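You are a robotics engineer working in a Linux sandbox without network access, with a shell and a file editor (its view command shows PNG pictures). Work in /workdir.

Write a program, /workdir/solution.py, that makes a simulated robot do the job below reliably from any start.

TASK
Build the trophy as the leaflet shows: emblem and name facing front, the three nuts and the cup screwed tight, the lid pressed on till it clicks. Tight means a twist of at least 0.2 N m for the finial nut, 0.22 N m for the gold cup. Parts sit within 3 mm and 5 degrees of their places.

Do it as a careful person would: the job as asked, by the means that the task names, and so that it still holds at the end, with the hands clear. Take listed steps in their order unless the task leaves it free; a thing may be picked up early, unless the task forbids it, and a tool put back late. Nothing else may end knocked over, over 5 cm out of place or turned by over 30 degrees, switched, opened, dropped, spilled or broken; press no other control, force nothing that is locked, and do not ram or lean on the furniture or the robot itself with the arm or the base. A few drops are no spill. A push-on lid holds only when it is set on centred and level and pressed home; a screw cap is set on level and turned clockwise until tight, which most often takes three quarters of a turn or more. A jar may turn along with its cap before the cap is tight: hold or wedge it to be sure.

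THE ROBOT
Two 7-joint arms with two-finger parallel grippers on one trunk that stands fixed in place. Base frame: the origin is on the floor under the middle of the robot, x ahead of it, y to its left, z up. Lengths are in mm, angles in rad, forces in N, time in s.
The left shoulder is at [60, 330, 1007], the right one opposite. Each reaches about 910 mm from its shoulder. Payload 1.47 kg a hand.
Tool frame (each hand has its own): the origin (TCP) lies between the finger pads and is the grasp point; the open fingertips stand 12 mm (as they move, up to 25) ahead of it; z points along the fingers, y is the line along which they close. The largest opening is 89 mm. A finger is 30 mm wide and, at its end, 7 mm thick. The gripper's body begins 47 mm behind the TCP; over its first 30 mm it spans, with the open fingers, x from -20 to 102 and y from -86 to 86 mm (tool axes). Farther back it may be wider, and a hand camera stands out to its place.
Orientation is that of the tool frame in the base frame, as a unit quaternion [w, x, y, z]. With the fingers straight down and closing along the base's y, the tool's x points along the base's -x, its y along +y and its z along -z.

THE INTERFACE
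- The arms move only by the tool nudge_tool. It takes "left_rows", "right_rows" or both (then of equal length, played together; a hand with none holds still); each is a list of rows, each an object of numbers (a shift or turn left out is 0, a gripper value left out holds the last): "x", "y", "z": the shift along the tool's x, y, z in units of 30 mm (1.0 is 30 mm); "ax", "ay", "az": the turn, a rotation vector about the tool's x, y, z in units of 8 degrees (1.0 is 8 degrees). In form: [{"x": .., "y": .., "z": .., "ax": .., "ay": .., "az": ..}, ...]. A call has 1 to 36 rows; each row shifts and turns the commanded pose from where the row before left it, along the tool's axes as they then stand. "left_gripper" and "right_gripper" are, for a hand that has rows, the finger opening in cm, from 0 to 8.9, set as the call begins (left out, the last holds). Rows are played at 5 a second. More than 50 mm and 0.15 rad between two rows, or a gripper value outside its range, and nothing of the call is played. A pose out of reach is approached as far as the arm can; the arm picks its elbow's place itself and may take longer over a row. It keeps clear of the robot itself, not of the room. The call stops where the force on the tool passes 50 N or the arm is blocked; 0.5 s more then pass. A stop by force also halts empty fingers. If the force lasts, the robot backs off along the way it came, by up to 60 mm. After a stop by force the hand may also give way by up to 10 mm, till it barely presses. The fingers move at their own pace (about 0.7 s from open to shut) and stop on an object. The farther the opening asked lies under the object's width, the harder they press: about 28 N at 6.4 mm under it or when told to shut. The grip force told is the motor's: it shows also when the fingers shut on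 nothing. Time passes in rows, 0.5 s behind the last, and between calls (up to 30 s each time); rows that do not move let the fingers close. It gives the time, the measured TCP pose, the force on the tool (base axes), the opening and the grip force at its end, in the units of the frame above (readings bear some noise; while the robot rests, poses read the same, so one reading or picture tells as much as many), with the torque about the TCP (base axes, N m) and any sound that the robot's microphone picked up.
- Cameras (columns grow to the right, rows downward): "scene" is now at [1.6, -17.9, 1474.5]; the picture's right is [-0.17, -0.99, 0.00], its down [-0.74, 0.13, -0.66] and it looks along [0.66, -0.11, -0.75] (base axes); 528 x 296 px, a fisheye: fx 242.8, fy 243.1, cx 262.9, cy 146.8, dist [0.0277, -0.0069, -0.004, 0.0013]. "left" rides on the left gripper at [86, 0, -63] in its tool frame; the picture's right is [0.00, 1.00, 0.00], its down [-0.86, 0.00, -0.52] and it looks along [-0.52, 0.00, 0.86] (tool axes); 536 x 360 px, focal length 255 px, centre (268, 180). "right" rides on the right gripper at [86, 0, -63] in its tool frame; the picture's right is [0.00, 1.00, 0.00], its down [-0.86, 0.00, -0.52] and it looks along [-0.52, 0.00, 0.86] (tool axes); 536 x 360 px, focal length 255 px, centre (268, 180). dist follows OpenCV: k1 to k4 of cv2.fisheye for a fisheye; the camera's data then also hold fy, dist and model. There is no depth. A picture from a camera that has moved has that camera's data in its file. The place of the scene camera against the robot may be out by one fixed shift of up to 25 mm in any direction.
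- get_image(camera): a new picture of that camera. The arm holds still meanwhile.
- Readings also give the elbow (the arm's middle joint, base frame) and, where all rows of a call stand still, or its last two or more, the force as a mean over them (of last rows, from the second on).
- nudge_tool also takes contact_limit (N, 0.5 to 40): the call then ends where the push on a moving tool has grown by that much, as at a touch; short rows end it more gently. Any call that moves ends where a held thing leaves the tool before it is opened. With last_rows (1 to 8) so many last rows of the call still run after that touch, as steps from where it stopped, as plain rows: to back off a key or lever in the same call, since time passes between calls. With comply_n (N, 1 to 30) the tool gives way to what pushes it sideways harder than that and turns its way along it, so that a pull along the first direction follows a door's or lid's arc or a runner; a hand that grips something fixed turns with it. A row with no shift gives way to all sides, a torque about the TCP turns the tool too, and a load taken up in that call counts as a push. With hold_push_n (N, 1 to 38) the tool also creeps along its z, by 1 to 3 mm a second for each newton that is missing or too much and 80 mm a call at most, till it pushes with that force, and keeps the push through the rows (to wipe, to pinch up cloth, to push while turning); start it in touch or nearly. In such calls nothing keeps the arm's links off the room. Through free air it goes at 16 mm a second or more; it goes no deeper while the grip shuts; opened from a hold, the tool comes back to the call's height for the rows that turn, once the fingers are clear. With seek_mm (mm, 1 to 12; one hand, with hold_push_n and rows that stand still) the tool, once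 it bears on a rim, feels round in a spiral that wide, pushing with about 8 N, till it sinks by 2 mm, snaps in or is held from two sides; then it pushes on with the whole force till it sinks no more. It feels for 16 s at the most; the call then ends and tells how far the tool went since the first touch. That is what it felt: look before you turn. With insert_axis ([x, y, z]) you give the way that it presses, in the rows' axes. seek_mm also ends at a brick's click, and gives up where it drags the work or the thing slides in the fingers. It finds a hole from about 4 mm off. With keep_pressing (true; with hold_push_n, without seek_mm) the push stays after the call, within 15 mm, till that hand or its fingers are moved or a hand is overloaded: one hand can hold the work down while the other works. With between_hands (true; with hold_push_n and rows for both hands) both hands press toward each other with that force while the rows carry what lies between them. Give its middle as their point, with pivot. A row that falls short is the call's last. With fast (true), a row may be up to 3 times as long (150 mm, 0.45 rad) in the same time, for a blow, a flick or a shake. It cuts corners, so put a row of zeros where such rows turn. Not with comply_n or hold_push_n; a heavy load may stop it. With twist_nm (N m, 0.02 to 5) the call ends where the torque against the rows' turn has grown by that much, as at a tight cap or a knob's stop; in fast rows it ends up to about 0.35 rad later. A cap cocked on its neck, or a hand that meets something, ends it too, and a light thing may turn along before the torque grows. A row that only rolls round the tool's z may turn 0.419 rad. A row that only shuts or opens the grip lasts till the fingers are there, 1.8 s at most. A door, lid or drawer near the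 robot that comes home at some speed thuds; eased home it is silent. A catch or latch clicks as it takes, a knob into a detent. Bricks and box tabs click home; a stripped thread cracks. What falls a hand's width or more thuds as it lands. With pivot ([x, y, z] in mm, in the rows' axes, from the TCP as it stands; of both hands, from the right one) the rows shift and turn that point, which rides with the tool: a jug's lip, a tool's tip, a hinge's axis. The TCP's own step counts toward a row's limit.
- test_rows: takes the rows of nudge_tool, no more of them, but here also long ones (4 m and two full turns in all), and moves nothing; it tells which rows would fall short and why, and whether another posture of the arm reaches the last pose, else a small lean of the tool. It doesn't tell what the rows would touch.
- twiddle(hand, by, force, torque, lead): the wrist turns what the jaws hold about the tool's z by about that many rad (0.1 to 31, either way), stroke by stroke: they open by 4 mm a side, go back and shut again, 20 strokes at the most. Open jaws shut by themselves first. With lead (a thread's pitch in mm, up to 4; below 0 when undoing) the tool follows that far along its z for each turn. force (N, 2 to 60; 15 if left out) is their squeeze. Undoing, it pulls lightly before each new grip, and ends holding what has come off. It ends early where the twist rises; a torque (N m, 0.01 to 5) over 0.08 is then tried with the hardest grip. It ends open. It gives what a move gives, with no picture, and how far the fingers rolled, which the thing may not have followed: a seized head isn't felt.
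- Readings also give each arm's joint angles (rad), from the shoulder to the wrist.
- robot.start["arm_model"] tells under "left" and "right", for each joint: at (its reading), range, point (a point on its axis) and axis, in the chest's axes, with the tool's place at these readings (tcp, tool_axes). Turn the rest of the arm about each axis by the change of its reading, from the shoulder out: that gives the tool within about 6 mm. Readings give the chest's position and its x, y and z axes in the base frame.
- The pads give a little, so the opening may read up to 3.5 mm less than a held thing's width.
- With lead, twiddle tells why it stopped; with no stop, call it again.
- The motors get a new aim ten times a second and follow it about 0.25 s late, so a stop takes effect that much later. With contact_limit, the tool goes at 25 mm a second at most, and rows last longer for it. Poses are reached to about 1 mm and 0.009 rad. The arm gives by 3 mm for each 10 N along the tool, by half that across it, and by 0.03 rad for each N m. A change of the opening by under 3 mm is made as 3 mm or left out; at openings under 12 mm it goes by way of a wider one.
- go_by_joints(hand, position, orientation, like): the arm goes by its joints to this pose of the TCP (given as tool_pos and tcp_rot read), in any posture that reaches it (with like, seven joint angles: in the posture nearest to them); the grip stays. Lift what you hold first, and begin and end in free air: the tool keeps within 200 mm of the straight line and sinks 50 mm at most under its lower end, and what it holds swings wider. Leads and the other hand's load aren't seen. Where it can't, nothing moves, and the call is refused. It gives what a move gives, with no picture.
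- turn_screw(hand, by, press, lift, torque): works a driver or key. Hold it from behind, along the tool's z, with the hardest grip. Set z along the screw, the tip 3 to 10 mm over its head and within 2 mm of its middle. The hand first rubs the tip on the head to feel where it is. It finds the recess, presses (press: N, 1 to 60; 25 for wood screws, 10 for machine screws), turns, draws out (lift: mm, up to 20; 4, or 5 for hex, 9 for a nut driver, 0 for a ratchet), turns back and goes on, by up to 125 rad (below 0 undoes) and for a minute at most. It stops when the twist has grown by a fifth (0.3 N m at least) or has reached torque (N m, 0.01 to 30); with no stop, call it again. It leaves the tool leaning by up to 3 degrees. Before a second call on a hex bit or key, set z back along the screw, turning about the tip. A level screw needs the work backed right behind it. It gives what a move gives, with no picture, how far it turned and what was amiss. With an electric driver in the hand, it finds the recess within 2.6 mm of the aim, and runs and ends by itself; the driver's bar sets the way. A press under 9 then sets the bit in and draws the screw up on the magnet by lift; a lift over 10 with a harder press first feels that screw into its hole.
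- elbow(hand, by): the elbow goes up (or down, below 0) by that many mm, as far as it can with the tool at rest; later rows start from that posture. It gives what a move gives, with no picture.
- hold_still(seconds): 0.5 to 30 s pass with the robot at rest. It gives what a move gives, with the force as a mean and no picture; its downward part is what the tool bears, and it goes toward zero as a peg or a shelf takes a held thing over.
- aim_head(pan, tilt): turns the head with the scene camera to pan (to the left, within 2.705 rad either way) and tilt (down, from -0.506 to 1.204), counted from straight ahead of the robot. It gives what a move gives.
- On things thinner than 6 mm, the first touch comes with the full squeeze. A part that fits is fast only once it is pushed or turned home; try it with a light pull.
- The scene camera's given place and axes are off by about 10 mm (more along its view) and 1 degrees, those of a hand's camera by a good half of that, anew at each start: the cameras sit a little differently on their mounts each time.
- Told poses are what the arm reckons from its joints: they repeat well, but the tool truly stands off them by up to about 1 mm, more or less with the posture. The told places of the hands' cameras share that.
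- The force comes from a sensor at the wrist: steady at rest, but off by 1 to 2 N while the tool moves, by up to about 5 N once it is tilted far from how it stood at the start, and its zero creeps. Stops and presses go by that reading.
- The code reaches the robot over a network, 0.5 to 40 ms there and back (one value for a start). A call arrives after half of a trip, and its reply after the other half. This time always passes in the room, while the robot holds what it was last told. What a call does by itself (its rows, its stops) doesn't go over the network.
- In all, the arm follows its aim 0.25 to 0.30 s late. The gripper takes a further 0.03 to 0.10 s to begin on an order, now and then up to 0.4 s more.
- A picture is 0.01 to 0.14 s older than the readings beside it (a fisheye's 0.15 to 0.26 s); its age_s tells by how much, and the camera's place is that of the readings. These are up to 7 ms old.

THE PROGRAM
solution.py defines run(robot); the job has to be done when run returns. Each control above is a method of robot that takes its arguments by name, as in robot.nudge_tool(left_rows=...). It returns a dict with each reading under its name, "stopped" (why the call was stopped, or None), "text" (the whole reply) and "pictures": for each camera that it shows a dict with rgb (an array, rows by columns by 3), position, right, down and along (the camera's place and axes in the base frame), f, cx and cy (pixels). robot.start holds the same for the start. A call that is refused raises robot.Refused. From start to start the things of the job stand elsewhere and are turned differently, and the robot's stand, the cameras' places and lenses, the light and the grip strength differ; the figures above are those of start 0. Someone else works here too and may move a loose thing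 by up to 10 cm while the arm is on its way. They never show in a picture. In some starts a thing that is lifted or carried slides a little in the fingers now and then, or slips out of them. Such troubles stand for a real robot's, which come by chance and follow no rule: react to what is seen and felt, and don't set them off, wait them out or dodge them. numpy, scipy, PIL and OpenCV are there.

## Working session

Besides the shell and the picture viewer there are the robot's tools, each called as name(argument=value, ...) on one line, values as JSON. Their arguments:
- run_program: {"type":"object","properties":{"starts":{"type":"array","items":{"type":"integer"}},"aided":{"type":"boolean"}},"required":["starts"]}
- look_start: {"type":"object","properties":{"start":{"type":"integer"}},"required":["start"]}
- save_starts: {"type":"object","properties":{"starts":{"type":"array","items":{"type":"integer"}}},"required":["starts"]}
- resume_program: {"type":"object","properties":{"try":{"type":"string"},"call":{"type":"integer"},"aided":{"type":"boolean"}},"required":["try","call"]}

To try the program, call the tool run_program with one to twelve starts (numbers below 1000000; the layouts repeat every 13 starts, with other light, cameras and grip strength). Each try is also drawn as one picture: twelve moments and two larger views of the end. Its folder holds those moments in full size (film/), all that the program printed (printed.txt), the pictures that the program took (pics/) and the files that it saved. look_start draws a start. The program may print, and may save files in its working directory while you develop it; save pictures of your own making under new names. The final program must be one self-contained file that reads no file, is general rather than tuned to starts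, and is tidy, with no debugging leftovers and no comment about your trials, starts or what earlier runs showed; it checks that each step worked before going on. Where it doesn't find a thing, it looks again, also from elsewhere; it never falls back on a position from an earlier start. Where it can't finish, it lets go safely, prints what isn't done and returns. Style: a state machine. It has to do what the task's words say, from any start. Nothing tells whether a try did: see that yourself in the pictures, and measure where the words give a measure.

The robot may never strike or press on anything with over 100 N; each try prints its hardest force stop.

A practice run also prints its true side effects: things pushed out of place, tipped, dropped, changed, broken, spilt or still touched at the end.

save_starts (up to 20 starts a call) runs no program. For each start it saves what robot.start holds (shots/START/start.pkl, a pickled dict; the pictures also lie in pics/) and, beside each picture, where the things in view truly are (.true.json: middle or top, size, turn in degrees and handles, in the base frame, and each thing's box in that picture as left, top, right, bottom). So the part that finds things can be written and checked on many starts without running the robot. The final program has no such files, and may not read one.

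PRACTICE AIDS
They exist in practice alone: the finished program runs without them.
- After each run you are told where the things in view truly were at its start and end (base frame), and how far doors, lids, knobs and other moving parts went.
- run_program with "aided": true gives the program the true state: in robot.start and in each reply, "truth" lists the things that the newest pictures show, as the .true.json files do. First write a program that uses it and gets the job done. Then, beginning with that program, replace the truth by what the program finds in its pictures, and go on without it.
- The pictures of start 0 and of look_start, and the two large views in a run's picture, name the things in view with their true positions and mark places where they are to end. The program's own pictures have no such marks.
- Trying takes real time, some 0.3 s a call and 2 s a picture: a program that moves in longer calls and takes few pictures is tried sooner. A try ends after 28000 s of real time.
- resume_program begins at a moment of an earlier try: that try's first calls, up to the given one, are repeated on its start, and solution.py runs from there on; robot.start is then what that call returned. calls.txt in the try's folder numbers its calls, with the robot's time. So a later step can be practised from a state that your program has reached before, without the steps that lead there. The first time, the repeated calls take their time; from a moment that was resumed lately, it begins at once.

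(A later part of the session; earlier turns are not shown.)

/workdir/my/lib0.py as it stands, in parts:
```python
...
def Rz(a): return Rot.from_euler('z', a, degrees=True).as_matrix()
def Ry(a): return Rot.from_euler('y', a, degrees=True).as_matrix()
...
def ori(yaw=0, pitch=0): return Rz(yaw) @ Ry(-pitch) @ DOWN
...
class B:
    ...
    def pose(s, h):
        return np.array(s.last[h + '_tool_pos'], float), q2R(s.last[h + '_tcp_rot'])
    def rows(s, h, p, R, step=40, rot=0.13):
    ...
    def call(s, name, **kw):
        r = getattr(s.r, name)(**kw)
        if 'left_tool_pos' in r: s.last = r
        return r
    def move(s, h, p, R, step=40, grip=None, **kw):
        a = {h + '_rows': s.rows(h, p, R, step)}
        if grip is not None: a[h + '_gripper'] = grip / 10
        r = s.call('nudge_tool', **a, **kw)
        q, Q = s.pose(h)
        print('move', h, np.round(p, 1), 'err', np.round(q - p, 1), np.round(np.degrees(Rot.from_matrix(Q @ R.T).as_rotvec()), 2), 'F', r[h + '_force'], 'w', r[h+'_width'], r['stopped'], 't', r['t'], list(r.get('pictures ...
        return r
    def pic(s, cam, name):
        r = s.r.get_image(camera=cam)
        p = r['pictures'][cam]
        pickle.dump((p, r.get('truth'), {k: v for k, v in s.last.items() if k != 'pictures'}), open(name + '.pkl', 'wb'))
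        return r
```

View /workdir/my/v.png

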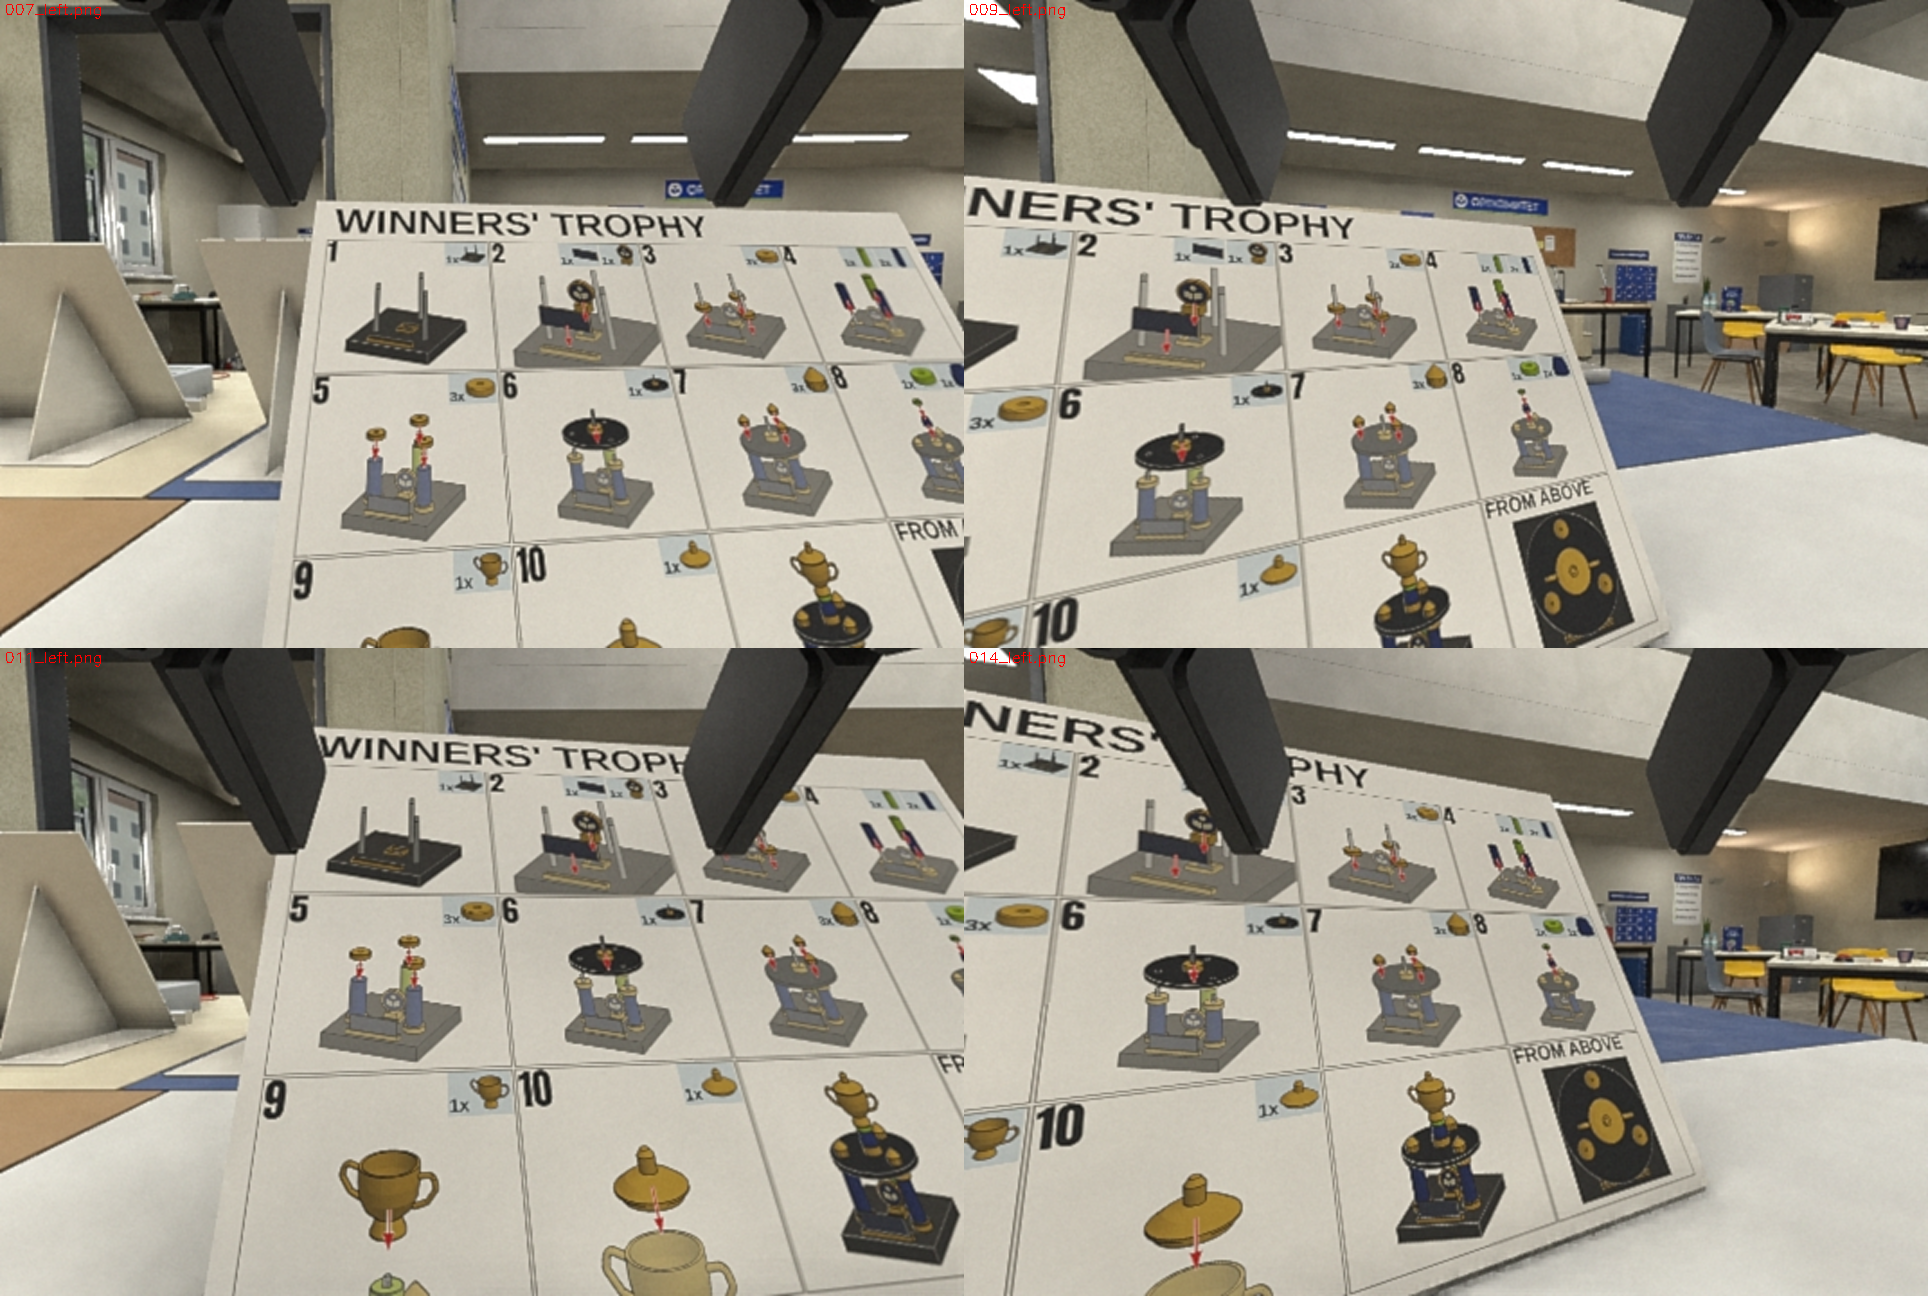

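View /workdir/my/v2.png

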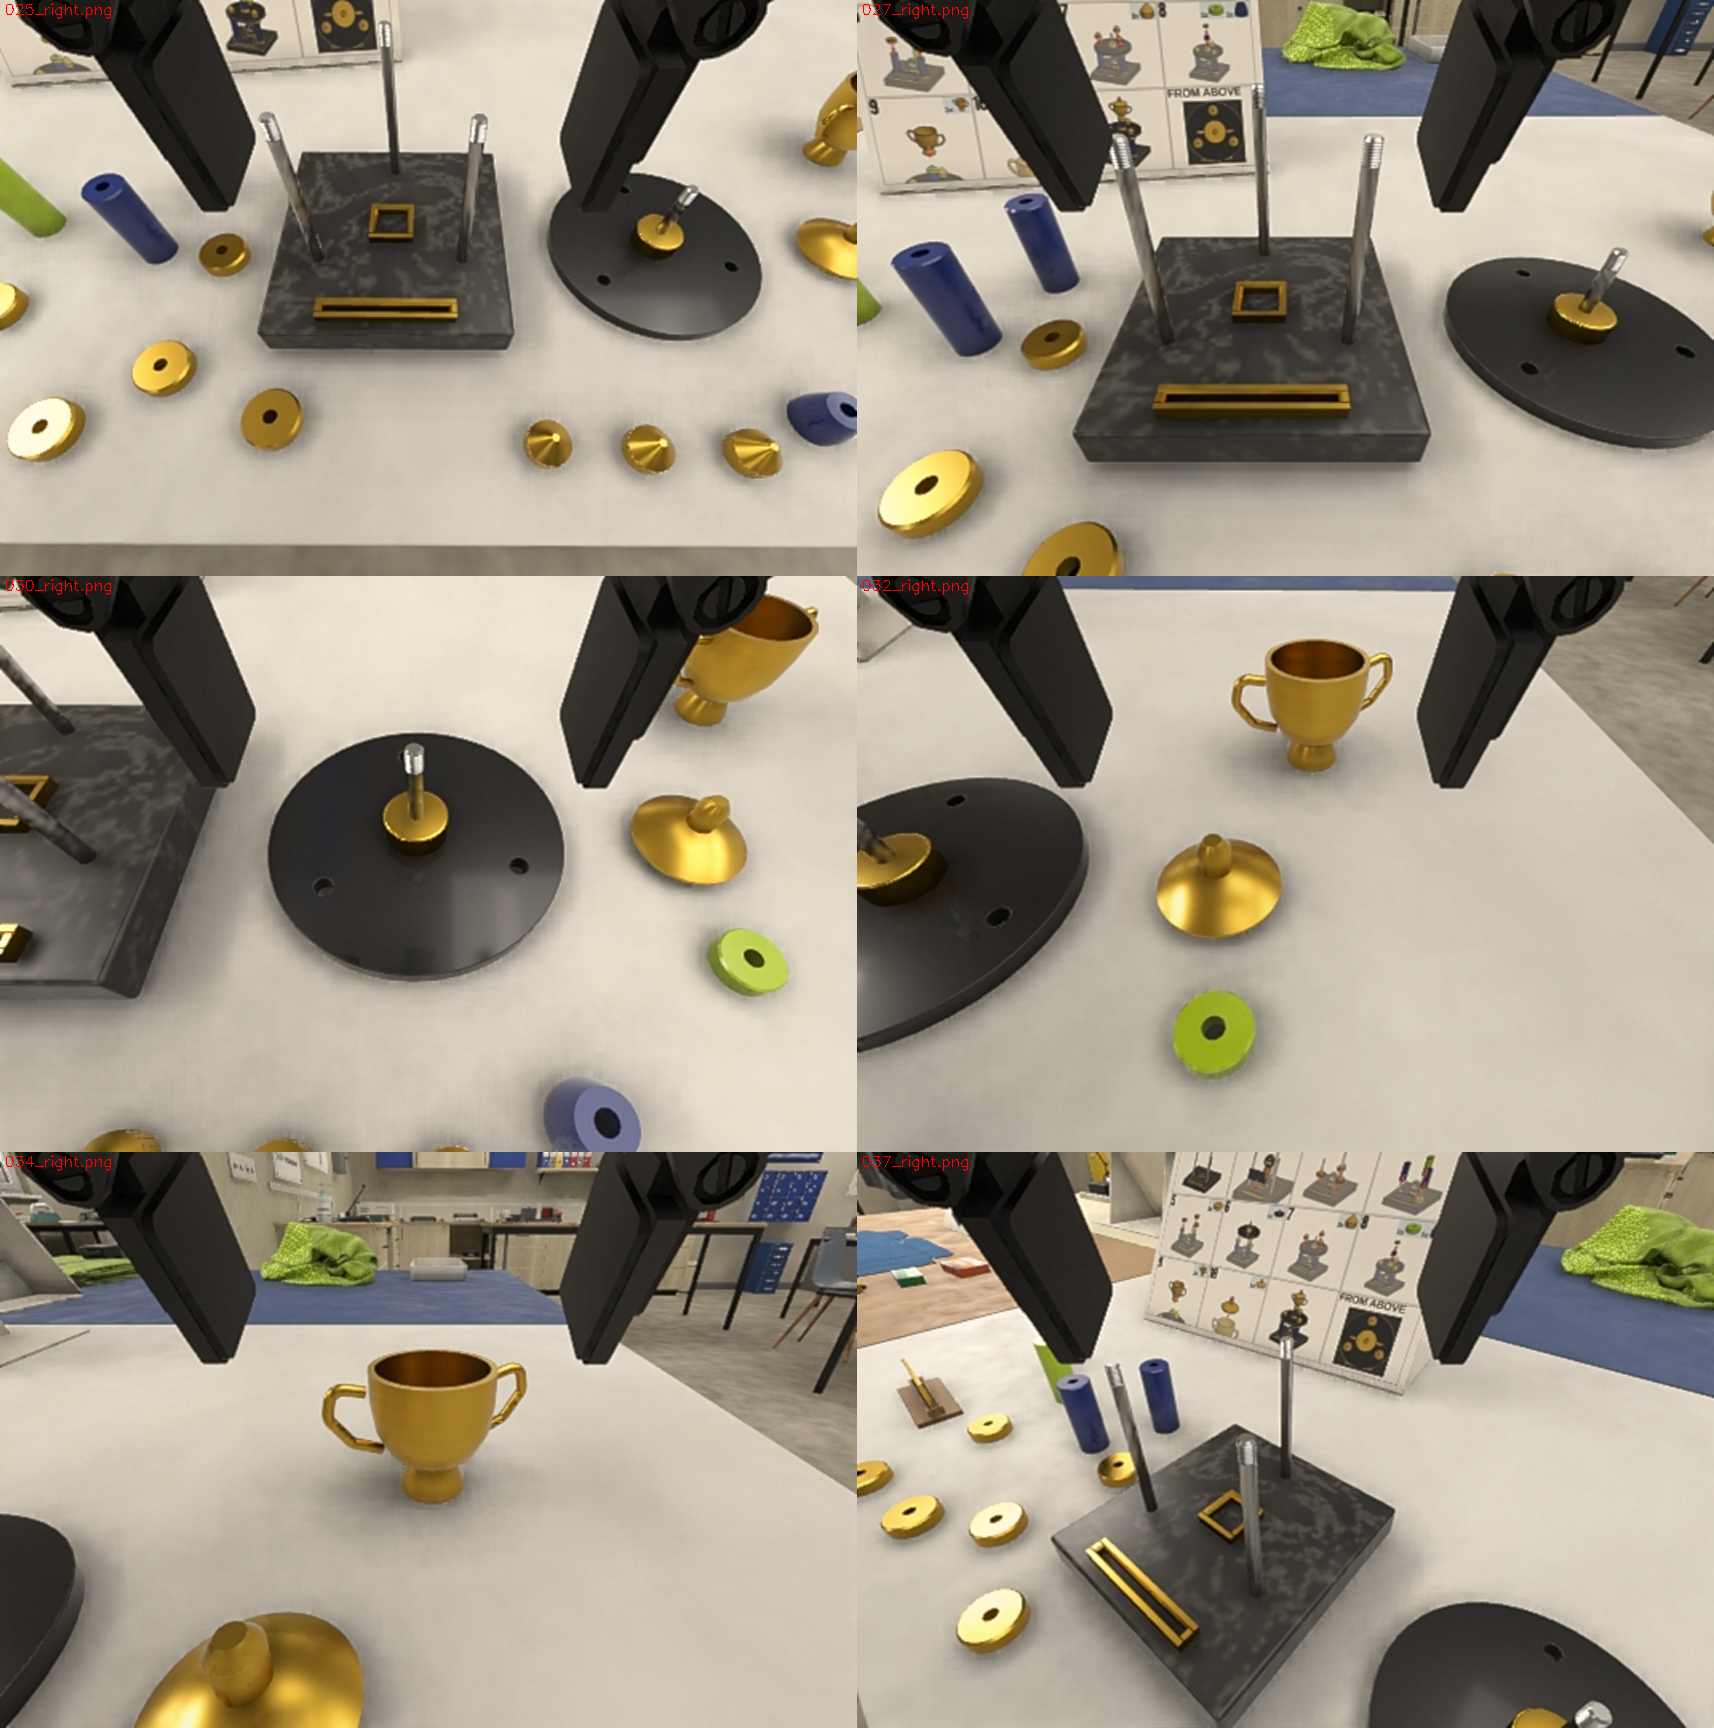

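```bash
cd /workdir; cat my/lib0.py > solution.py; cat >> solution.py <<'EOF'
def run(robot):
    b = B(robot)
    b.call('aim_head', pan=-1.8, tilt=0.0)
    b.pic('scene', 's')
    b.move('right', [560, -250, 1000], ori(0, 0))
    for p in ([640,-35,930],[700,-25,800],[760,-330,760],[740,-330,980],[800,-25,880]):
        r = robot.test_rows(right_rows=b.rows('right', p, ori(0,0)))
        print(p, r['text'], [k for k in r])
    b.move('right', [640, -35, 930], ori(0, 0))
    for i in range(2):
        r = b.call('hold_still', seconds=0.5); print(r['right_tool_pos'], r['right_tcp_rot'], r['right_joint angles'])
    r = b.call('nudge_tool', right_rows=[{}]); print(r['right_tool_pos'], r['right_tcp_rot'])
    b.move('right', [640, -35, 930], ori(0, 0))
    b.move('right', [630, -25, 830], ori(0, 15), grip=0)
    for i in range(2):
        r = b.call('hold_still', seconds=0.5); print(r['right_tool_pos'], r['right_tcp_rot'], r['right_joint angles'])
    b.pic('right', 'r0')
    b.move('right', [630, -25, 768], ori(0, 15))
    b.pic('right', 'r1')
    for x in (640, 650, 660, 680, 700, 720):
        r = b.move('right', [x, -25, 768], ori(0, 15), step=5, contact_limit=25)
        print(r['right_moment'], r['right_gripper_force'])
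    b.move('right', [660, -25, 830], ori(0, 15))
    b.move('right', [660, -25, 930], ori(0, 15), grip=89)
    r = b.pic('right', 'r2')
    print([t for t in r['truth'] if t['name'] in ('trophy base',)])
EOF
```

```text
(no output)
```

run_program(starts=[0], aided=true)

```text
start 0: the program ran to its end; ended at 28 s after 28 calls; force stops 0; side effects: none; picture: runs/005_start0/film.png
truly, at the start (base frame, mm): gold ring middle [610.0, 43.0, 746.0], turned -80.0 degrees; gold ring middle [735.0, 105.0, 746.0], turned -94.0 degrees; blue column middle [805.0, 133.0, 775.0], turned -73.0 degrees; gold ring middle [643.0, 120.0, 746.0], turned -88.0 degrees; gold ring middle [604.0, 177.0, 746.0], turned -105.0 degrees; blue column middle [742.0, 160.0, 775.0], turned -92.0 degrees; gold ring middle [590.0, 259.0, 746.0], turned -96.0 degrees; gold ring middle [687.0, 255.0, 746.0], turned -69.0 degrees; green column middle [768.0, 261.0, 775.0], turned -88.0 degrees; emblem medallion middle [800.0, 346.0, 768.0], turned -120.0 degrees; name plate middle [665.0, 365.0, 763.0], turned -94.0 degrees; trophy deck middle [747.0, -228.0, 774.0], turned -83.0 degrees; cup stem middle [612.0, -295.0, 753.0], turned -101.0 degrees; finial nut middle [596.0, -123.0, 753.0], turned -65.0 degrees; finial nut middle [594.0, -182.0, 753.0], turned -85.0 degrees; finial nut middle [592.0, -243.0, 753.0], turned -113.0 degrees
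truly, at the end (base frame, mm): gold ring middle [610.0, 43.0, 746.0], turned -80.0 degrees; gold ring middle [735.0, 105.0, 746.0], turned -94.0 degrees; blue column middle [805.0, 133.0, 775.0], turned -73.0 degrees; gold ring middle [643.0, 120.0, 746.0], turned -88.0 degrees; gold ring middle [604.0, 177.0, 746.0], turned -105.0 degrees; blue column middle [742.0, 160.0, 775.0], turned -92.0 degrees; gold ring middle [590.0, 259.0, 746.0], turned -96.0 degrees; gold ring middle [687.0, 255.0, 746.0], turned -69.0 degrees; green column middle [768.0, 261.0, 775.0], turned -88.0 degrees; emblem medallion middle [800.0, 346.0, 768.0], turned -120.0 degrees; name plate middle [665.0, 365.0, 763.0], turned -94.0 degrees; trophy deck middle [747.0, -228.0, 774.0], turned -83.0 degrees; finial nut middle [596.0, -123.0, 753.0], turned -65.0 degrees; finial nut middle [594.0, -182.0, 753.0], turned -85.0 degrees; gold cup middle [862.0, -428.0, 773.0], turned -69.0 degrees; trophy base middle [812.0, -24.0, 811.0], turned -90.0 degrees
 every row is in reach ['stopped', 'text', 'every row is in reach', 'truth', 'pictures']
[740, -330, 980] every row is in reach ['stopped', 'text', 'every row is in reach', 'truth', 'pictures']
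[800, -25, 880] right hand would fall short: row 6, 7, 8, 9 (row 6: joint 7 at its end (1 is at the shoulder); short by 24.0 mm and 0.0 rad; no clear posture reaches the last pose from here) ['stopped', 'text', 'right hand would fall short', 'truth', 'pictures']
move right [640 -35 930] err [ -5.1 -11.9   3.5] [-0.23 -0.11  0.34] F [-0.2, 0.1, 0.0] w 88.9 None t 8.2 []
[634.9, -47.6, 934.3] [0.002, -0.003, 1.0, -0.002] [-2.019, -1.408, 1.286, 1.168, 1.525, 1.89, 3.06]
[634.9, -47.6, 934.2] [0.002, -0.003, 1.0, -0.002] [-2.019, -1.408, 1.286, 1.168, 1.525, 1.89, 3.06]
[634.9, -47.6, 934.2] [0.002, -0.003, 1.0, -0.002]
move right [640 -35 930] err [ -5.  -11.8   4.2] [-0.34 -0.23  0.34] F [-0.2, 0.2, -0.3] w 88.9 None t 12.0 []
move right [630 -25 830] err [-0.6  3.5 -1.4] [ 0.24  0.18 -0.08] F [-0.2, 0.2, 0.2] w 0.0 None t 14.0 []
[629.5, -21.8, 828.6] [0.129, 0.001, 0.992, 0.002] [-1.707, -1.691, 1.353, 1.587, 1.724, 1.534, 3.021]
[629.5, -21.8, 828.6] [0.129, 0.001, 0.992, 0.002] [-1.707, -1.691, 1.353, 1.587, 1.724, 1.534, 3.021]
move right [630 -25 768] err [ 0.  -0.7  0.8] [ 0.13  0.05 -0.1 ] F [0.2, 0.2, 0.3] w 0.0 None t 17.8 []
move right [640 -25 768] err [-3.8 -0.8  0.7] [ 0.03  0.64 -0.23] F [-13.9, -3.7, 3.4] w 0.0 None t 18.9 []
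[0.01, 0.2, 0.0] 22.0
move right [650 -25 768] err [-0.1  3.4  0.3] [-0.16  0.3   0.33] F [-12.6, 0.2, 2.5] w 0.0 None t 20.1 []
[-0.03, 0.18, -0.04] 22.8
move right [660 -25 768] err [-0.8  1.2  0.2] [ 0.33 -0.06  0.16] F [-14.9, 1.5, 3.5] w 0.0 None t 21.2 []
[-0.02, 0.17, -0.04] 23.2
move right [680 -25 768] err [ 0.4  0.5 -0.3] [ 0.   -0.29  0.  ] F [-12.6, 1.5, 2.3] w 0.0 None t 22.8 []
[0.09, 0.11, 0.08] 22.4
move right [700 -25 768] err [-6.4 -0.5  0. ] [-0.03 -0.06  0.23] F [-13.4, 0.2, 2.1] w 0.0 None t 24.1 []
[-0.06, 0.17, 0.0] 22.4
move right [720 -25 768] err [-15.6   1.7   1.6] [ 0.06 -0.06  1.28] F [-13.4, -1.9, 2.9] w 0.0 None t 25.9 []
[-0.07, 0.19, -0.08] 22.7
move right [660 -25 830] err [ 4.2 -1.2 -1.6] [ 0.23 -0.87  0.03] F [0.1, 0.8, -0.1] w 0.0 None t 26.8 []
move right [660 -25 930] err [-1.   0.   0.3] [ 0.1  -0.06  0.13] F [0.1, 0.1, -0.4] w 88.9 None t 28.0 []
[{'name': 'trophy base', 'centre': [812.0, -24.0, 811.0], 'size': [164.0, 172.0, 142.0], 'yaw': -90.0, 'tilt': 0, 'foot_top_z': [740.0, 881.0]}]
```

```bash
cd /workdir; cat runs/005_start0/printed.txt
```

```text
move right [ 560 -250 1000] err [-1.  -1.4  0. ] [ 0.    0.   -0.11] F [0.4, 0.1, -0.1] w 88.9 None t 5.9 []
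[640, -35, 930] right hand would fall short: row 7 (row 7: joint 7 at its end (1 is at the shoulder); short by 14.0 mm and 0.0 rad; another posture of the arm reaches the last pose) ['stopped', 'text', 'right hand would fall short', 'truth', 'pictures']
[700, -25, 800] right hand would fall short: row 8, 9 (row 8: joint 7 at its end (1 is at the shoulder); short by 19.0 mm and 0.0 rad; another posture of the arm reaches the last pose) ['stopped', 'text', 'right hand would fall short', 'truth', 'pictures']
[760, -330, 760] every row is in reach ['stopped', 'text', 'every row is in reach', 'truth', 'pictures']
[740, -330, 980] every row is in reach ['stopped', 'text', 'every row is in reach', 'truth', 'pictures']
[800, -25, 880] right hand would fall short: row 6, 7, 8, 9 (row 6: joint 7 at its end (1 is at the shoulder); short by 24.0 mm and 0.0 rad; no clear posture reaches the last pose from here) ['stopped', 'text', 'right hand would fall short', 'truth', 'pictures']
move right [640 -35 930] err [ -5.1 -11.9   3.5] [-0.23 -0.11  0.34] F [-0.2, 0.1, 0.0] w 88.9 None t 8.2 []
[634.9, -47.6, 934.3] [0.002, -0.003, 1.0, -0.002] [-2.019, -1.408, 1.286, 1.168, 1.525, 1.89, 3.06]
[634.9, -47.6, 934.2] [0.002, -0.003, 1.0, -0.002] [-2.019, -1.408, 1.286, 1.168, 1.525, 1.89, 3.06]
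[634.9, -47.6, 934.2] [0.002, -0.003, 1.0, -0.002]
move right [640 -35 930] err [ -5.  -11.8   4.2] [-0.34 -0.23  0.34] F [-0.2, 0.2, -0.3] w 88.9 None t 12.0 []
move right [630 -25 830] err [-0.6  3.5 -1.4] [ 0.24  0.18 -0.08] F [-0.2, 0.2, 0.2] w 0.0 None t 14.0 []
[629.5, -21.8, 828.6] [0.129, 0.001, 0.992, 0.002] [-1.707, -1.691, 1.353, 1.587, 1.724, 1.534, 3.021]
[629.5, -21.8, 828.6] [0.129, 0.001, 0.992, 0.002] [-1.707, -1.691, 1.353, 1.587, 1.724, 1.534, 3.021]
move right [630 -25 768] err [ 0.  -0.7  0.8] [ 0.13  0.05 -0.1 ] F [0.2, 0.2, 0.3] w 0.0 None t 17.8 []
move right [640 -25 768] err [-3.8 -0.8  0.7] [ 0.03  0.64 -0.23] F [-13.9, -3.7, 3.4] w 0.0 None t 18.9 []
[0.01, 0.2, 0.0] 22.0
move right [650 -25 768] err [-0.1  3.4  0.3] [-0.16  0.3   0.33] F [-12.6, 0.2, 2.5] w 0.0 None t 20.1 []
[-0.03, 0.18, -0.04] 22.8
move right [660 -25 768] err [-0.8  1.2  0.2] [ 0.33 -0.06  0.16] F [-14.9, 1.5, 3.5] w 0.0 None t 21.2 []
[-0.02, 0.17, -0.04] 23.2
move right [680 -25 768] err [ 0.4  0.5 -0.3] [ 0.   -0.29  0.  ] F [-12.6, 1.5, 2.3] w 0.0 None t 22.8 []
[0.09, 0.11, 0.08] 22.4
move right [700 -25 768] err [-6.4 -0.5  0. ] [-0.03 -0.06  0.23] F [-13.4, 0.2, 2.1] w 0.0 None t 24.1 []
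[-0.06, 0.17, 0.0] 22.4
move right [720 -25 768] err [-15.6   1.7   1.6] [ 0.06 -0.06  1.28] F [-13.4, -1.9, 2.9] w 0.0 None t 25.9 []
[-0.07, 0.19, -0.08] 22.7
move right [660 -25 830] err [ 4.2 -1.2 -1.6] [ 0.23 -0.87  0.03] F [0.1, 0.8, -0.1] w 0.0 None t 26.8 []
move right [660 -25 930] err [-1.   0.   0.3] [ 0.1  -0.06  0.13] F [0.1, 0.1, -0.4] w 88.9 None t 28.0 []
[{'name': 'trophy base', 'centre': [812.0, -24.0, 811.0], 'size': [164.0, 172.0, 142.0], 'yaw': -90.0, 'tilt': 0, 'foot_top_z': [740.0, 881.0]}]
```

```bash
cd /workdir; cat >> my/lib0.py <<'EOF'
def aim(az, th=0): return Rz(az) @ Ry(-th) @ np.diag([1., -1., -1.])
def turn_out(b, h):
    j7 = b.last[h + '_joint angles'][6]
    sgn = 1 if h == 'left' else -1
    tot = -np.sign(j7) * sgn * math.pi
    r = b.call('nudge_tool', **{h + '_rows': [dict(az=float(tot / 8 / math.radians(8)))] * 8})
    print('turned', h, j7, r[h + '_joint angles'], r[h + '_tcp_rot'], r['stopped'])
EOF
python3 - <<'EOF'
import pickle,numpy as np
for s in (0,1):
    d=pickle.load(open(f'/workdir/shots/{s}/start.pkl','rb'))
    for h in ('left','right'): print(h,d['arm_model'][h]['axis'][6],d['arm_model'][h]['at'])
EOF
sed -i 's/tot = -np.sign(j7) \* sgn \* math.pi/tot = np.sign(j7) * sgn * math.pi/' my/lib0.py
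cat my/lib0.py > solution.py; cat >> solution.py <<'EOF'
def run(robot):
    b = B(robot)
    b.move('right', [500, -330, 1000], ori(0, 0))
    turn_out(b, 'right')
    b.move('right', [620, -200, 950], aim(10, 20))
    rng = np.random.default_rng(0)
    h='right'
    def err(p,R):
        q,Q=b.pose(h); return np.round(q-p,1), np.round(np.degrees(Rot.from_matrix(Q@R.T).as_rotvec()),2)
    for i in range(8):
        p = np.array([680,-150,960.])+rng.uniform(-40,40,3); R=aim(rng.uniform(-10,40),rng.uniform(15,30))
        b.move(h,p,R)
        b.call('nudge_tool', right_rows=[{}]); print('  zero', *err(p,R))
        b.call('nudge_tool', right_rows=[{}]*3); print('  zero3', *err(p,R))
        for k in range(3):
            b.call('nudge_tool', right_rows=b.rows(h,p,R)); print('  corr', *err(p,R))
    p,R=b.pose(h)
    for k in range(12):
        b.call('nudge_tool', right_rows=[dict(y=0.2/30)]); print('  0.2y', np.round(R.T@(b.pose(h)[0]-p),2))
    for k in range(12):
        b.call('nudge_tool', right_rows=[dict(y=-0.5/30)]); print('  -0.5y', np.round(R.T@(b.pose(h)[0]-p),2))
    for k in range(6):
        b.call('nudge_tool', right_rows=[dict(z=1/30)]); print('  1z', np.round(R.T@(b.pose(h)[0]-p),2))
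    for k in range(6):
        b.call('nudge_tool', right_rows=[dict(x=10/30*(-1)**k)]); print('  10x', np.round(R.T@(b.pose(h)[0]-p),2))
    for k in range(6):
        b.call('nudge_tool', right_rows=[dict(x=1/30*(-1)**k)]*10); print('  10*1x', np.round(R.T@(b.pose(h)[0]-p),2))
EOF
```

```text
left [-0.0009, -0.0011, 1.0] [-0.48468, 0.1302, -0.26459, 1.68512, 0.03473, 1.32942, 2.38761]
right [0.0002, -0.0005, -1.0] [-0.92817, -0.25953, 0.1419, 2.18184, 0.0384, 1.21667, 2.33822]
left [-0.0005, 0.0, 1.0] [1.36188, -0.36216, -0.97791, 2.10399, -0.31381, 1.26065, -2.62602]
right [0.0008, -0.0001, -1.0] [1.44827, -0.38624, -0.89727, 2.15845, -0.31643, 1.24669, -2.45114]
```

run_program(starts=[0])

```text
start 0: the program ran to its end; ended at 93 s after 93 calls; force stops 0; side effects: none; picture: runs/006_start0/film.png
truly, at the start (base frame, mm): gold ring middle [610.0, 43.0, 746.0], turned -80.0 degrees; gold ring middle [735.0, 105.0, 746.0], turned -94.0 degrees; blue column middle [805.0, 133.0, 775.0], turned -73.0 degrees; gold ring middle [643.0, 120.0, 746.0], turned -88.0 degrees; gold ring middle [604.0, 177.0, 746.0], turned -105.0 degrees; blue column middle [742.0, 160.0, 775.0], turned -92.0 degrees; gold ring middle [590.0, 259.0, 746.0], turned -96.0 degrees; gold ring middle [687.0, 255.0, 746.0], turned -69.0 degrees; green column middle [768.0, 261.0, 775.0], turned -88.0 degrees; emblem medallion middle [800.0, 346.0, 768.0], turned -120.0 degrees; name plate middle [665.0, 365.0, 763.0], turned -94.0 degrees; trophy deck middle [747.0, -228.0, 774.0], turned -83.0 degrees; cup stem middle [612.0, -295.0, 753.0], turned -101.0 degrees; finial nut middle [596.0, -123.0, 753.0], turned -65.0 degrees; finial nut middle [594.0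, -182.0, 753.0], turned -85.0 degrees; finial nut middle [592.0, -243.0, 753.0], turned -113.0 degrees
truly, at the end (base frame, mm): gold ring middle [610.0, 43.0, 746.0], turned -80.0 degrees; gold ring middle [735.0, 105.0, 746.0], turned -94.0 degrees; blue column middle [805.0, 133.0, 775.0], turned -73.0 degrees; gold ring middle [643.0, 120.0, 746.0], turned -88.0 degrees; gold ring middle [604.0, 177.0, 746.0], turned -105.0 degrees; blue column middle [742.0, 160.0, 775.0], turned -92.0 degrees; gold ring middle [590.0, 259.0, 746.0], turned -96.0 degrees; gold ring middle [687.0, 255.0, 746.0], turned -69.0 degrees; green column middle [768.0, 261.0, 775.0], turned -88.0 degrees; emblem medallion middle [800.0, 346.0, 768.0], turned -120.0 degrees; name plate middle [665.0, 365.0, 763.0], turned -94.0 degrees; trophy deck middle [747.0, -228.0, 774.0], turned -83.0 degrees; cup stem middle [612.0, -295.0, 753.0], turned -101.0 degrees; finial nut middle [596.0, -123.0, 753.0], turned -65.0 degrees; finial nut middle [594.0, -182.0, 753.0], turned -85.0 degrees; finial nut middle [592.0, -243.0, 753.0], turned -113.0 degrees
2  0.  -0. ] [-0.15 -0.    0.12]
  corr [ 0.3 -0.1  0.2] [ 0.53 -0.09 -0.34]
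move right [ 642.3 -180.1  973.6] err [-1.   0.1  0.3] [-0.35  0.03  0.1 ] F [0.0, -0.1, 0.1] w 88.9 None t 31.0 []
  zero [-0.5  0.1  0.2] [-0.35  0.03  0.1 ]
  zero3 [-0.6  0.2  0.2] [-0.35  0.03  0.1 ]
  corr [-0.6  0.1  0.2] [0.14 0.01 0.08]
  corr [ 0.6 -0.1  0.2] [0.14 0.01 0.08]
  corr [ 0.6 -0.1  0.3] [0.14 0.01 0.08]
move right [ 670.7 -110.2  998.5] err [-0.1  1.  -0.9] [-0.39  0.1  -0.  ] F [-0.5, 0.1, 0.8] w 88.9 None t 36.2 []
  zero [-0.1  0.1 -1. ] [-0.26  0.01  0.02]
  zero3 [-0.1  0.1 -1. ] [-0.26  0.01  0.02]
  corr [-0.3  0.1  0.2] [-0.26  0.01  0.02]
  corr [-0.4  0.1  0.3] [ 0.12 -0.02 -0.02]
  corr [ 0.8 -0.2 -0.9] [ 0.12 -0.02 -0.02]
move right [ 695.1 -158.9  930.8] err [-0.7 -0.3  0.1] [-0.   -0.34 -0.02] F [-0.2, -0.3, -0.1] w 88.9 None t 41.6 []
  zero [-1.1  0.3  0.3] [-0.   -0.34 -0.02]
  zero3 [-1.   0.3  0.4] [-0.   -0.34 -0.02]
  corr [0.3 0.3 0.5] [-0.    0.14 -0.  ]
  corr [-0.2 -0.9 -0.7] [-0.    0.14 -0.  ]
  corr [0.2 0.2 0.5] [-0.    0.14 -0.  ]
move right [ 664.8 -151.1  991.2] err [-0.7 -0.4 -1.1] [ 0.   -0.12 -0.25] F [0.3, 0.2, 0.0] w 88.9 None t 46.7 []
  zero [0.4 0.2 0. ] [ 0.11 -0.09 -0.23]
  zero3 [0.4 0.2 0. ] [ 0.11 -0.09 -0.23]
  corr [0.4 0.1 0. ] [ 0.11 -0.09 -0.23]
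  corr [-0.6 -0.1 -0.1] [-0.41  0.08  0.3 ]
  corr [-0.6 -0.2 -0.3] [ 0.22 -0.05 -0.21]
  0.2y [ 0.05  0.14 -0.09]
  0.2y [ 0.05  0.14 -0.09]
  0.2y [-0.02  0.08 -0.11]
  0.2y [0.83 0.71 0.52]
  0.2y [0.72 0.65 0.59]
  0.2y [0.13 1.62 0.15]
  0.2y [0.29 1.6  0.11]
  0.2y [0.26 1.6  0.2 ]
  0.2y [0.2  1.68 0.18]
  0.2y [0.26 1.6  0.2 ]
  0.2y [0.88 2.21 0.43]
  0.2y [0.77 2.15 0.5 ]
  -0.5y [0.77 2.15 0.5 ]
  -0.5y [0.02 1.56 0.22]
  -0.5y [0.13 1.62 0.15]
  -0.5y [ 0.17 -0.02 -0.04]
  -0.5y [ 0.13  0.2  -0.06]
  -0.5y [ 0.13  0.2  -0.06]
  -0.5y [ 0.07 -1.6   0.35]
  -0.5y [ 0.03 -1.38  0.34]
  -0.5y [ 0.03 -1.38  0.34]
  -0.5y [ 0.22 -2.96 -0.02]
  -0.5y [ 0.18 -2.74 -0.03]
  -0.5y [ 0.41 -4.22  0.38]
  1z [ 0.21 -3.54  1.58]
  1z [ 0.17 -3.5   2.32]
  1z [-0.25 -3.56  3.23]
  1z [-0.21 -3.5   3.35]
  1z [ 0.62 -3.62  4.94]
  1z [ 0.31 -3.78  6.11]
  10x [10.37 -3.13  6.24]
  10x [-0.06 -3.98  6.82]
  10x [10.18 -3.75  6.28]
  10x [ 0.39 -3.12  6.99]
  10x [10.43 -3.43  6.37]
  10x [ 0.47 -3.6   6.38]
  10*1x [10.38 -3.51  6.67]
  10*1x [-0.02 -3.02  6.09]
  10*1x [10.6  -3.43  5.9 ]
  10*1x [ 0.21 -3.6   5.64]
  10*1x [ 9.99 -4.15  6.21]
  10*1x [-0.25 -3.76  5.79]
```

```bash
cd /workdir; cat runs/006_start0/printed.txt
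```

```text
move right [ 500 -330 1000] err [-0.3 -0.7  0.5] [ 0.    0.   -0.11] F [0.0, -0.1, -0.2] w 88.9 None t 2.9 []
turned right 3.067 [-0.375, -0.127, 0.354, 2.075, 0.045, 1.187, -0.042] [0.001, 1.0, 0.001, -0.001] None
move right [ 620 -200  950] err [0.7 0.6 0.8] [ 0.08 -0.11  0.15] F [0.3, 0.1, 0.5] w 88.9 None t 6.6 []
move right [ 691.  -168.4  923.3] err [ 0.3 -0.5  0.6] [ 0.04  0.04 -0.26] F [-0.3, 0.6, -0.1] w 88.9 None t 8.6 []
  zero [ 0.2 -0.5  0.4] [ 0.04  0.04 -0.26]
  zero3 [ 0.2 -0.5  0.4] [ 0.04  0.04 -0.26]
  corr [-0.4  0.8 -0.7] [ 0.04  0.04 -0.26]
  corr [ 0.3 -0.5  0.5] [0.05 0.04 0.21]
  corr [-0.8  0.5 -0.5] [0.05 0.04 0.21]
move right [ 713.  -141.5  978.4] err [ 0.2 -0.4  0.3] [-0.06 -0.38 -0.23] F [0.0, 0.1, 0.1] w 88.9 None t 14.9 []
  zero [ 0.2 -0.4  0.3] [-0.14 -0.39 -0.36]
  zero3 [ 0.2 -0.3  0.3] [-0.14 -0.39 -0.36]
  corr [ 0.5  0.8 -0.6] [-0.02  0.08  0.29]
  corr [-0.4 -0.3  0.4] [-0.03  0.19  0.29]
  corr [-0.5 -0.4 -0.2] [ 0.01  0.11 -0.31]
move right [ 705.3 -189.8  988.6] err [ 0.5 -0.1  0.2] [ 0.2  -0.02 -0.22] F [-0.1, 0.1, 0.1] w 88.9 None t 20.3 []
  zero [0.4 0.1 0. ] [ 0.18 -0.02 -0.11]
  zero3 [0.4 0.1 0. ] [ 0.18 -0.02 -0.11]
  corr [0.4 0.1 0. ] [ 0.18 -0.02 -0.11]
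  corr [-0.6  0.5  0.1] [-0.29  0.12 -0.1 ]
  corr [-0.3 -0.1 -0.6] [-0.01 -0.01  0.2 ]
move right [ 654.1 -120.9  963.3] err [ 0.6 -0.4  0.2] [-0.2  -0.37 -0.13] F [0.2, 0.2, 0.2] w 88.9 None t 25.6 []
  zero [ 0.1 -0.2  0.5] [-0.09 -0.25 -0.1 ]
  zero3 [ 0.2 -0.2  0.4] [-0.09 -0.25 -0.1 ]
  corr [ 0.1 -0.3 -0.3] [-0.06  0.11  0.25]
  corr [ 0.2  0.  -0. ] [-0.15 -0.    0.12]
  corr [ 0.3 -0.1  0.2] [ 0.53 -0.09 -0.34]
move right [ 642.3 -180.1  973.6] err [-1.   0.1  0.3] [-0.35  0.03  0.1 ] F [0.0, -0.1, 0.1] w 88.9 None t 31.0 []
  zero [-0.5  0.1  0.2] [-0.35  0.03  0.1 ]
  zero3 [-0.6  0.2  0.2] [-0.35  0.03  0.1 ]
  corr [-0.6  0.1  0.2] [0.14 0.01 0.08]
  corr [ 0.6 -0.1  0.2] [0.14 0.01 0.08]
  corr [ 0.6 -0.1  0.3] [0.14 0.01 0.08]
move right [ 670.7 -110.2  998.5] err [-0.1  1.  -0.9] [-0.39  0.1  -0.  ] F [-0.5, 0.1, 0.8] w 88.9 None t 36.2 []
  zero [-0.1  0.1 -1. ] [-0.26  0.01  0.02]
  zero3 [-0.1  0.1 -1. ] [-0.26  0.01  0.02]
  corr [-0.3  0.1  0.2] [-0.26  0.01  0.02]
  corr [-0.4  0.1  0.3] [ 0.12 -0.02 -0.02]
  corr [ 0.8 -0.2 -0.9] [ 0.12 -0.02 -0.02]
move right [ 695.1 -158.9  930.8] err [-0.7 -0.3  0.1] [-0.   -0.34 -0.02] F [-0.2, -0.3, -0.1] w 88.9 None t 41.6 []
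  zero [-1.1  0.3  0.3] [-0.   -0.34 -0.02]
  zero3 [-1.   0.3  0.4] [-0.   -0.34 -0.02]
  corr [0.3 0.3 0.5] [-0.    0.14 -0.  ]
  corr [-0.2 -0.9 -0.7] [-0.    0.14 -0.  ]
  corr [0.2 0.2 0.5] [-0.    0.14 -0.  ]
move right [ 664.8 -151.1  991.2] err [-0.7 -0.4 -1.1] [ 0.   -0.12 -0.25] F [0.3, 0.2, 0.0] w 88.9 None t 46.7 []
  zero [0.4 0.2 0. ] [ 0.11 -0.09 -0.23]
  zero3 [0.4 0.2 0. ] [ 0.11 -0.09 -0.23]
  corr [0.4 0.1 0. ] [ 0.11 -0.09 -0.23]
  corr [-0.6 -0.1 -0.1] [-0.41  0.08  0.3 ]
  corr [-0.6 -0.2 -0.3] [ 0.22 -0.05 -0.21]
  0.2y [ 0.05  0.14 -0.09]
  0.2y [ 0.05  0.14 -0.09]
  0.2y [-0.02  0.08 -0.11]
  0.2y [0.83 0.71 0.52]
  0.2y [0.72 0.65 0.59]
  0.2y [0.13 1.62 0.15]
  0.2y [0.29 1.6  0.11]
  0.2y [0.26 1.6  0.2 ]
  0.2y [0.2  1.68 0.18]
  0.2y [0.26 1.6  0.2 ]
  0.2y [0.88 2.21 0.43]
  0.2y [0.77 2.15 0.5 ]
  -0.5y [0.77 2.15 0.5 ]
  -0.5y [0.02 1.56 0.22]
  -0.5y [0.13 1.62 0.15]
  -0.5y [ 0.17 -0.02 -0.04]
  -0.5y [ 0.13  0.2  -0.06]
  -0.5y [ 0.13  0.2  -0.06]
  -0.5y [ 0.07 -1.6   0.35]
  -0.5y [ 0.03 -1.38  0.34]
  -0.5y [ 0.03 -1.38  0.34]
  -0.5y [ 0.22 -2.96 -0.02]
  -0.5y [ 0.18 -2.74 -0.03]
  -0.5y [ 0.41 -4.22  0.38]
  1z [ 0.21 -3.54  1.58]
  1z [ 0.17 -3.5   2.32]
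  1z [-0.25 -3.56  3.23]
  1z [-0.21 -3.5   3.35]
  1z [ 0.62 -3.62  4.94]
  1z [ 0.31 -3.78  6.11]
  10x [10.37 -3.13  6.24]
  10x [-0.06 -3.98  6.82]
  10x [10.18 -3.75  6.28]
  10x [ 0.39 -3.12  6.99]
  10x [10.43 -3.43  6.37]
  10x [ 0.47 -3.6   6.38]
  10*1x [10.38 -3.51  6.67]
  10*1x [-0.02 -3.02  6.09]
  10*1x [10.6  -3.43  5.9 ]
  10*1x [ 0.21 -3.6   5.64]
  10*1x [ 9.99 -4.15  6.21]
  10*1x [-0.25 -3.76  5.79]
```

```bash
cd /workdir; cat my/lib0.py > solution.py; cat >> solution.py <<'EOF'
def run(robot):
    b = B(robot)
    b.move('right', [480, -330, 1020], ori(0, 0))
    turn_out(b, 'right')
    b.move('left', [480, 330, 1020], ori(0, 0))
    turn_out(b, 'left')
    n=0
    for p,az,th in [([640,300,950],0,20),([640,150,950],-20,20),([680,220,880],0,25),([600,230,860],-60,10),([600,200,860],50,15),([720,330,870],0,30),
                    ([700,360,850],0,55),([620,370,830],0,60),([640,370,850],-70,20),([760,200,880],-10,35),([690,60,960],-25,30),([740,-10,950],-25,35),([660,-10,940],-25,45),([600,100,880],-90,15)]:
        b.move('left', p, aim(az,th)); b.pic('left','l%02d'%n); n+=1
    b.move('left', [480, 330, 1020], aim(0, 0))
    n=0
    for p,az,th in [([640,-330,950],0,20),([640,-150,960],20,20),([720,-25,960],20,35),([740,-230,880],0,30),([600,-180,840],0,20),([600,-180,840],70,15),([600,-240,840],-60,15),([650,-330,830],0,25),([740,-380,840],0,30),([840,-420,880],0,35),([820,-420,850],0,65),([600,-180,800],0,65),([700,-370,810],-20,65)]:
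        b.move('right', p, aim(az,th)); b.pic('right','r%02d'%n); n+=1
    b.move('right', [600,-330,950], aim(0,20))
    for w in (60,35,26,10,0):
        b.move('right', [600,-330,950], aim(0,20), grip=w); b.call('hold_still',seconds=1); b.pic('right','w%02d'%w)
EOF
```

```text
(no output)
```

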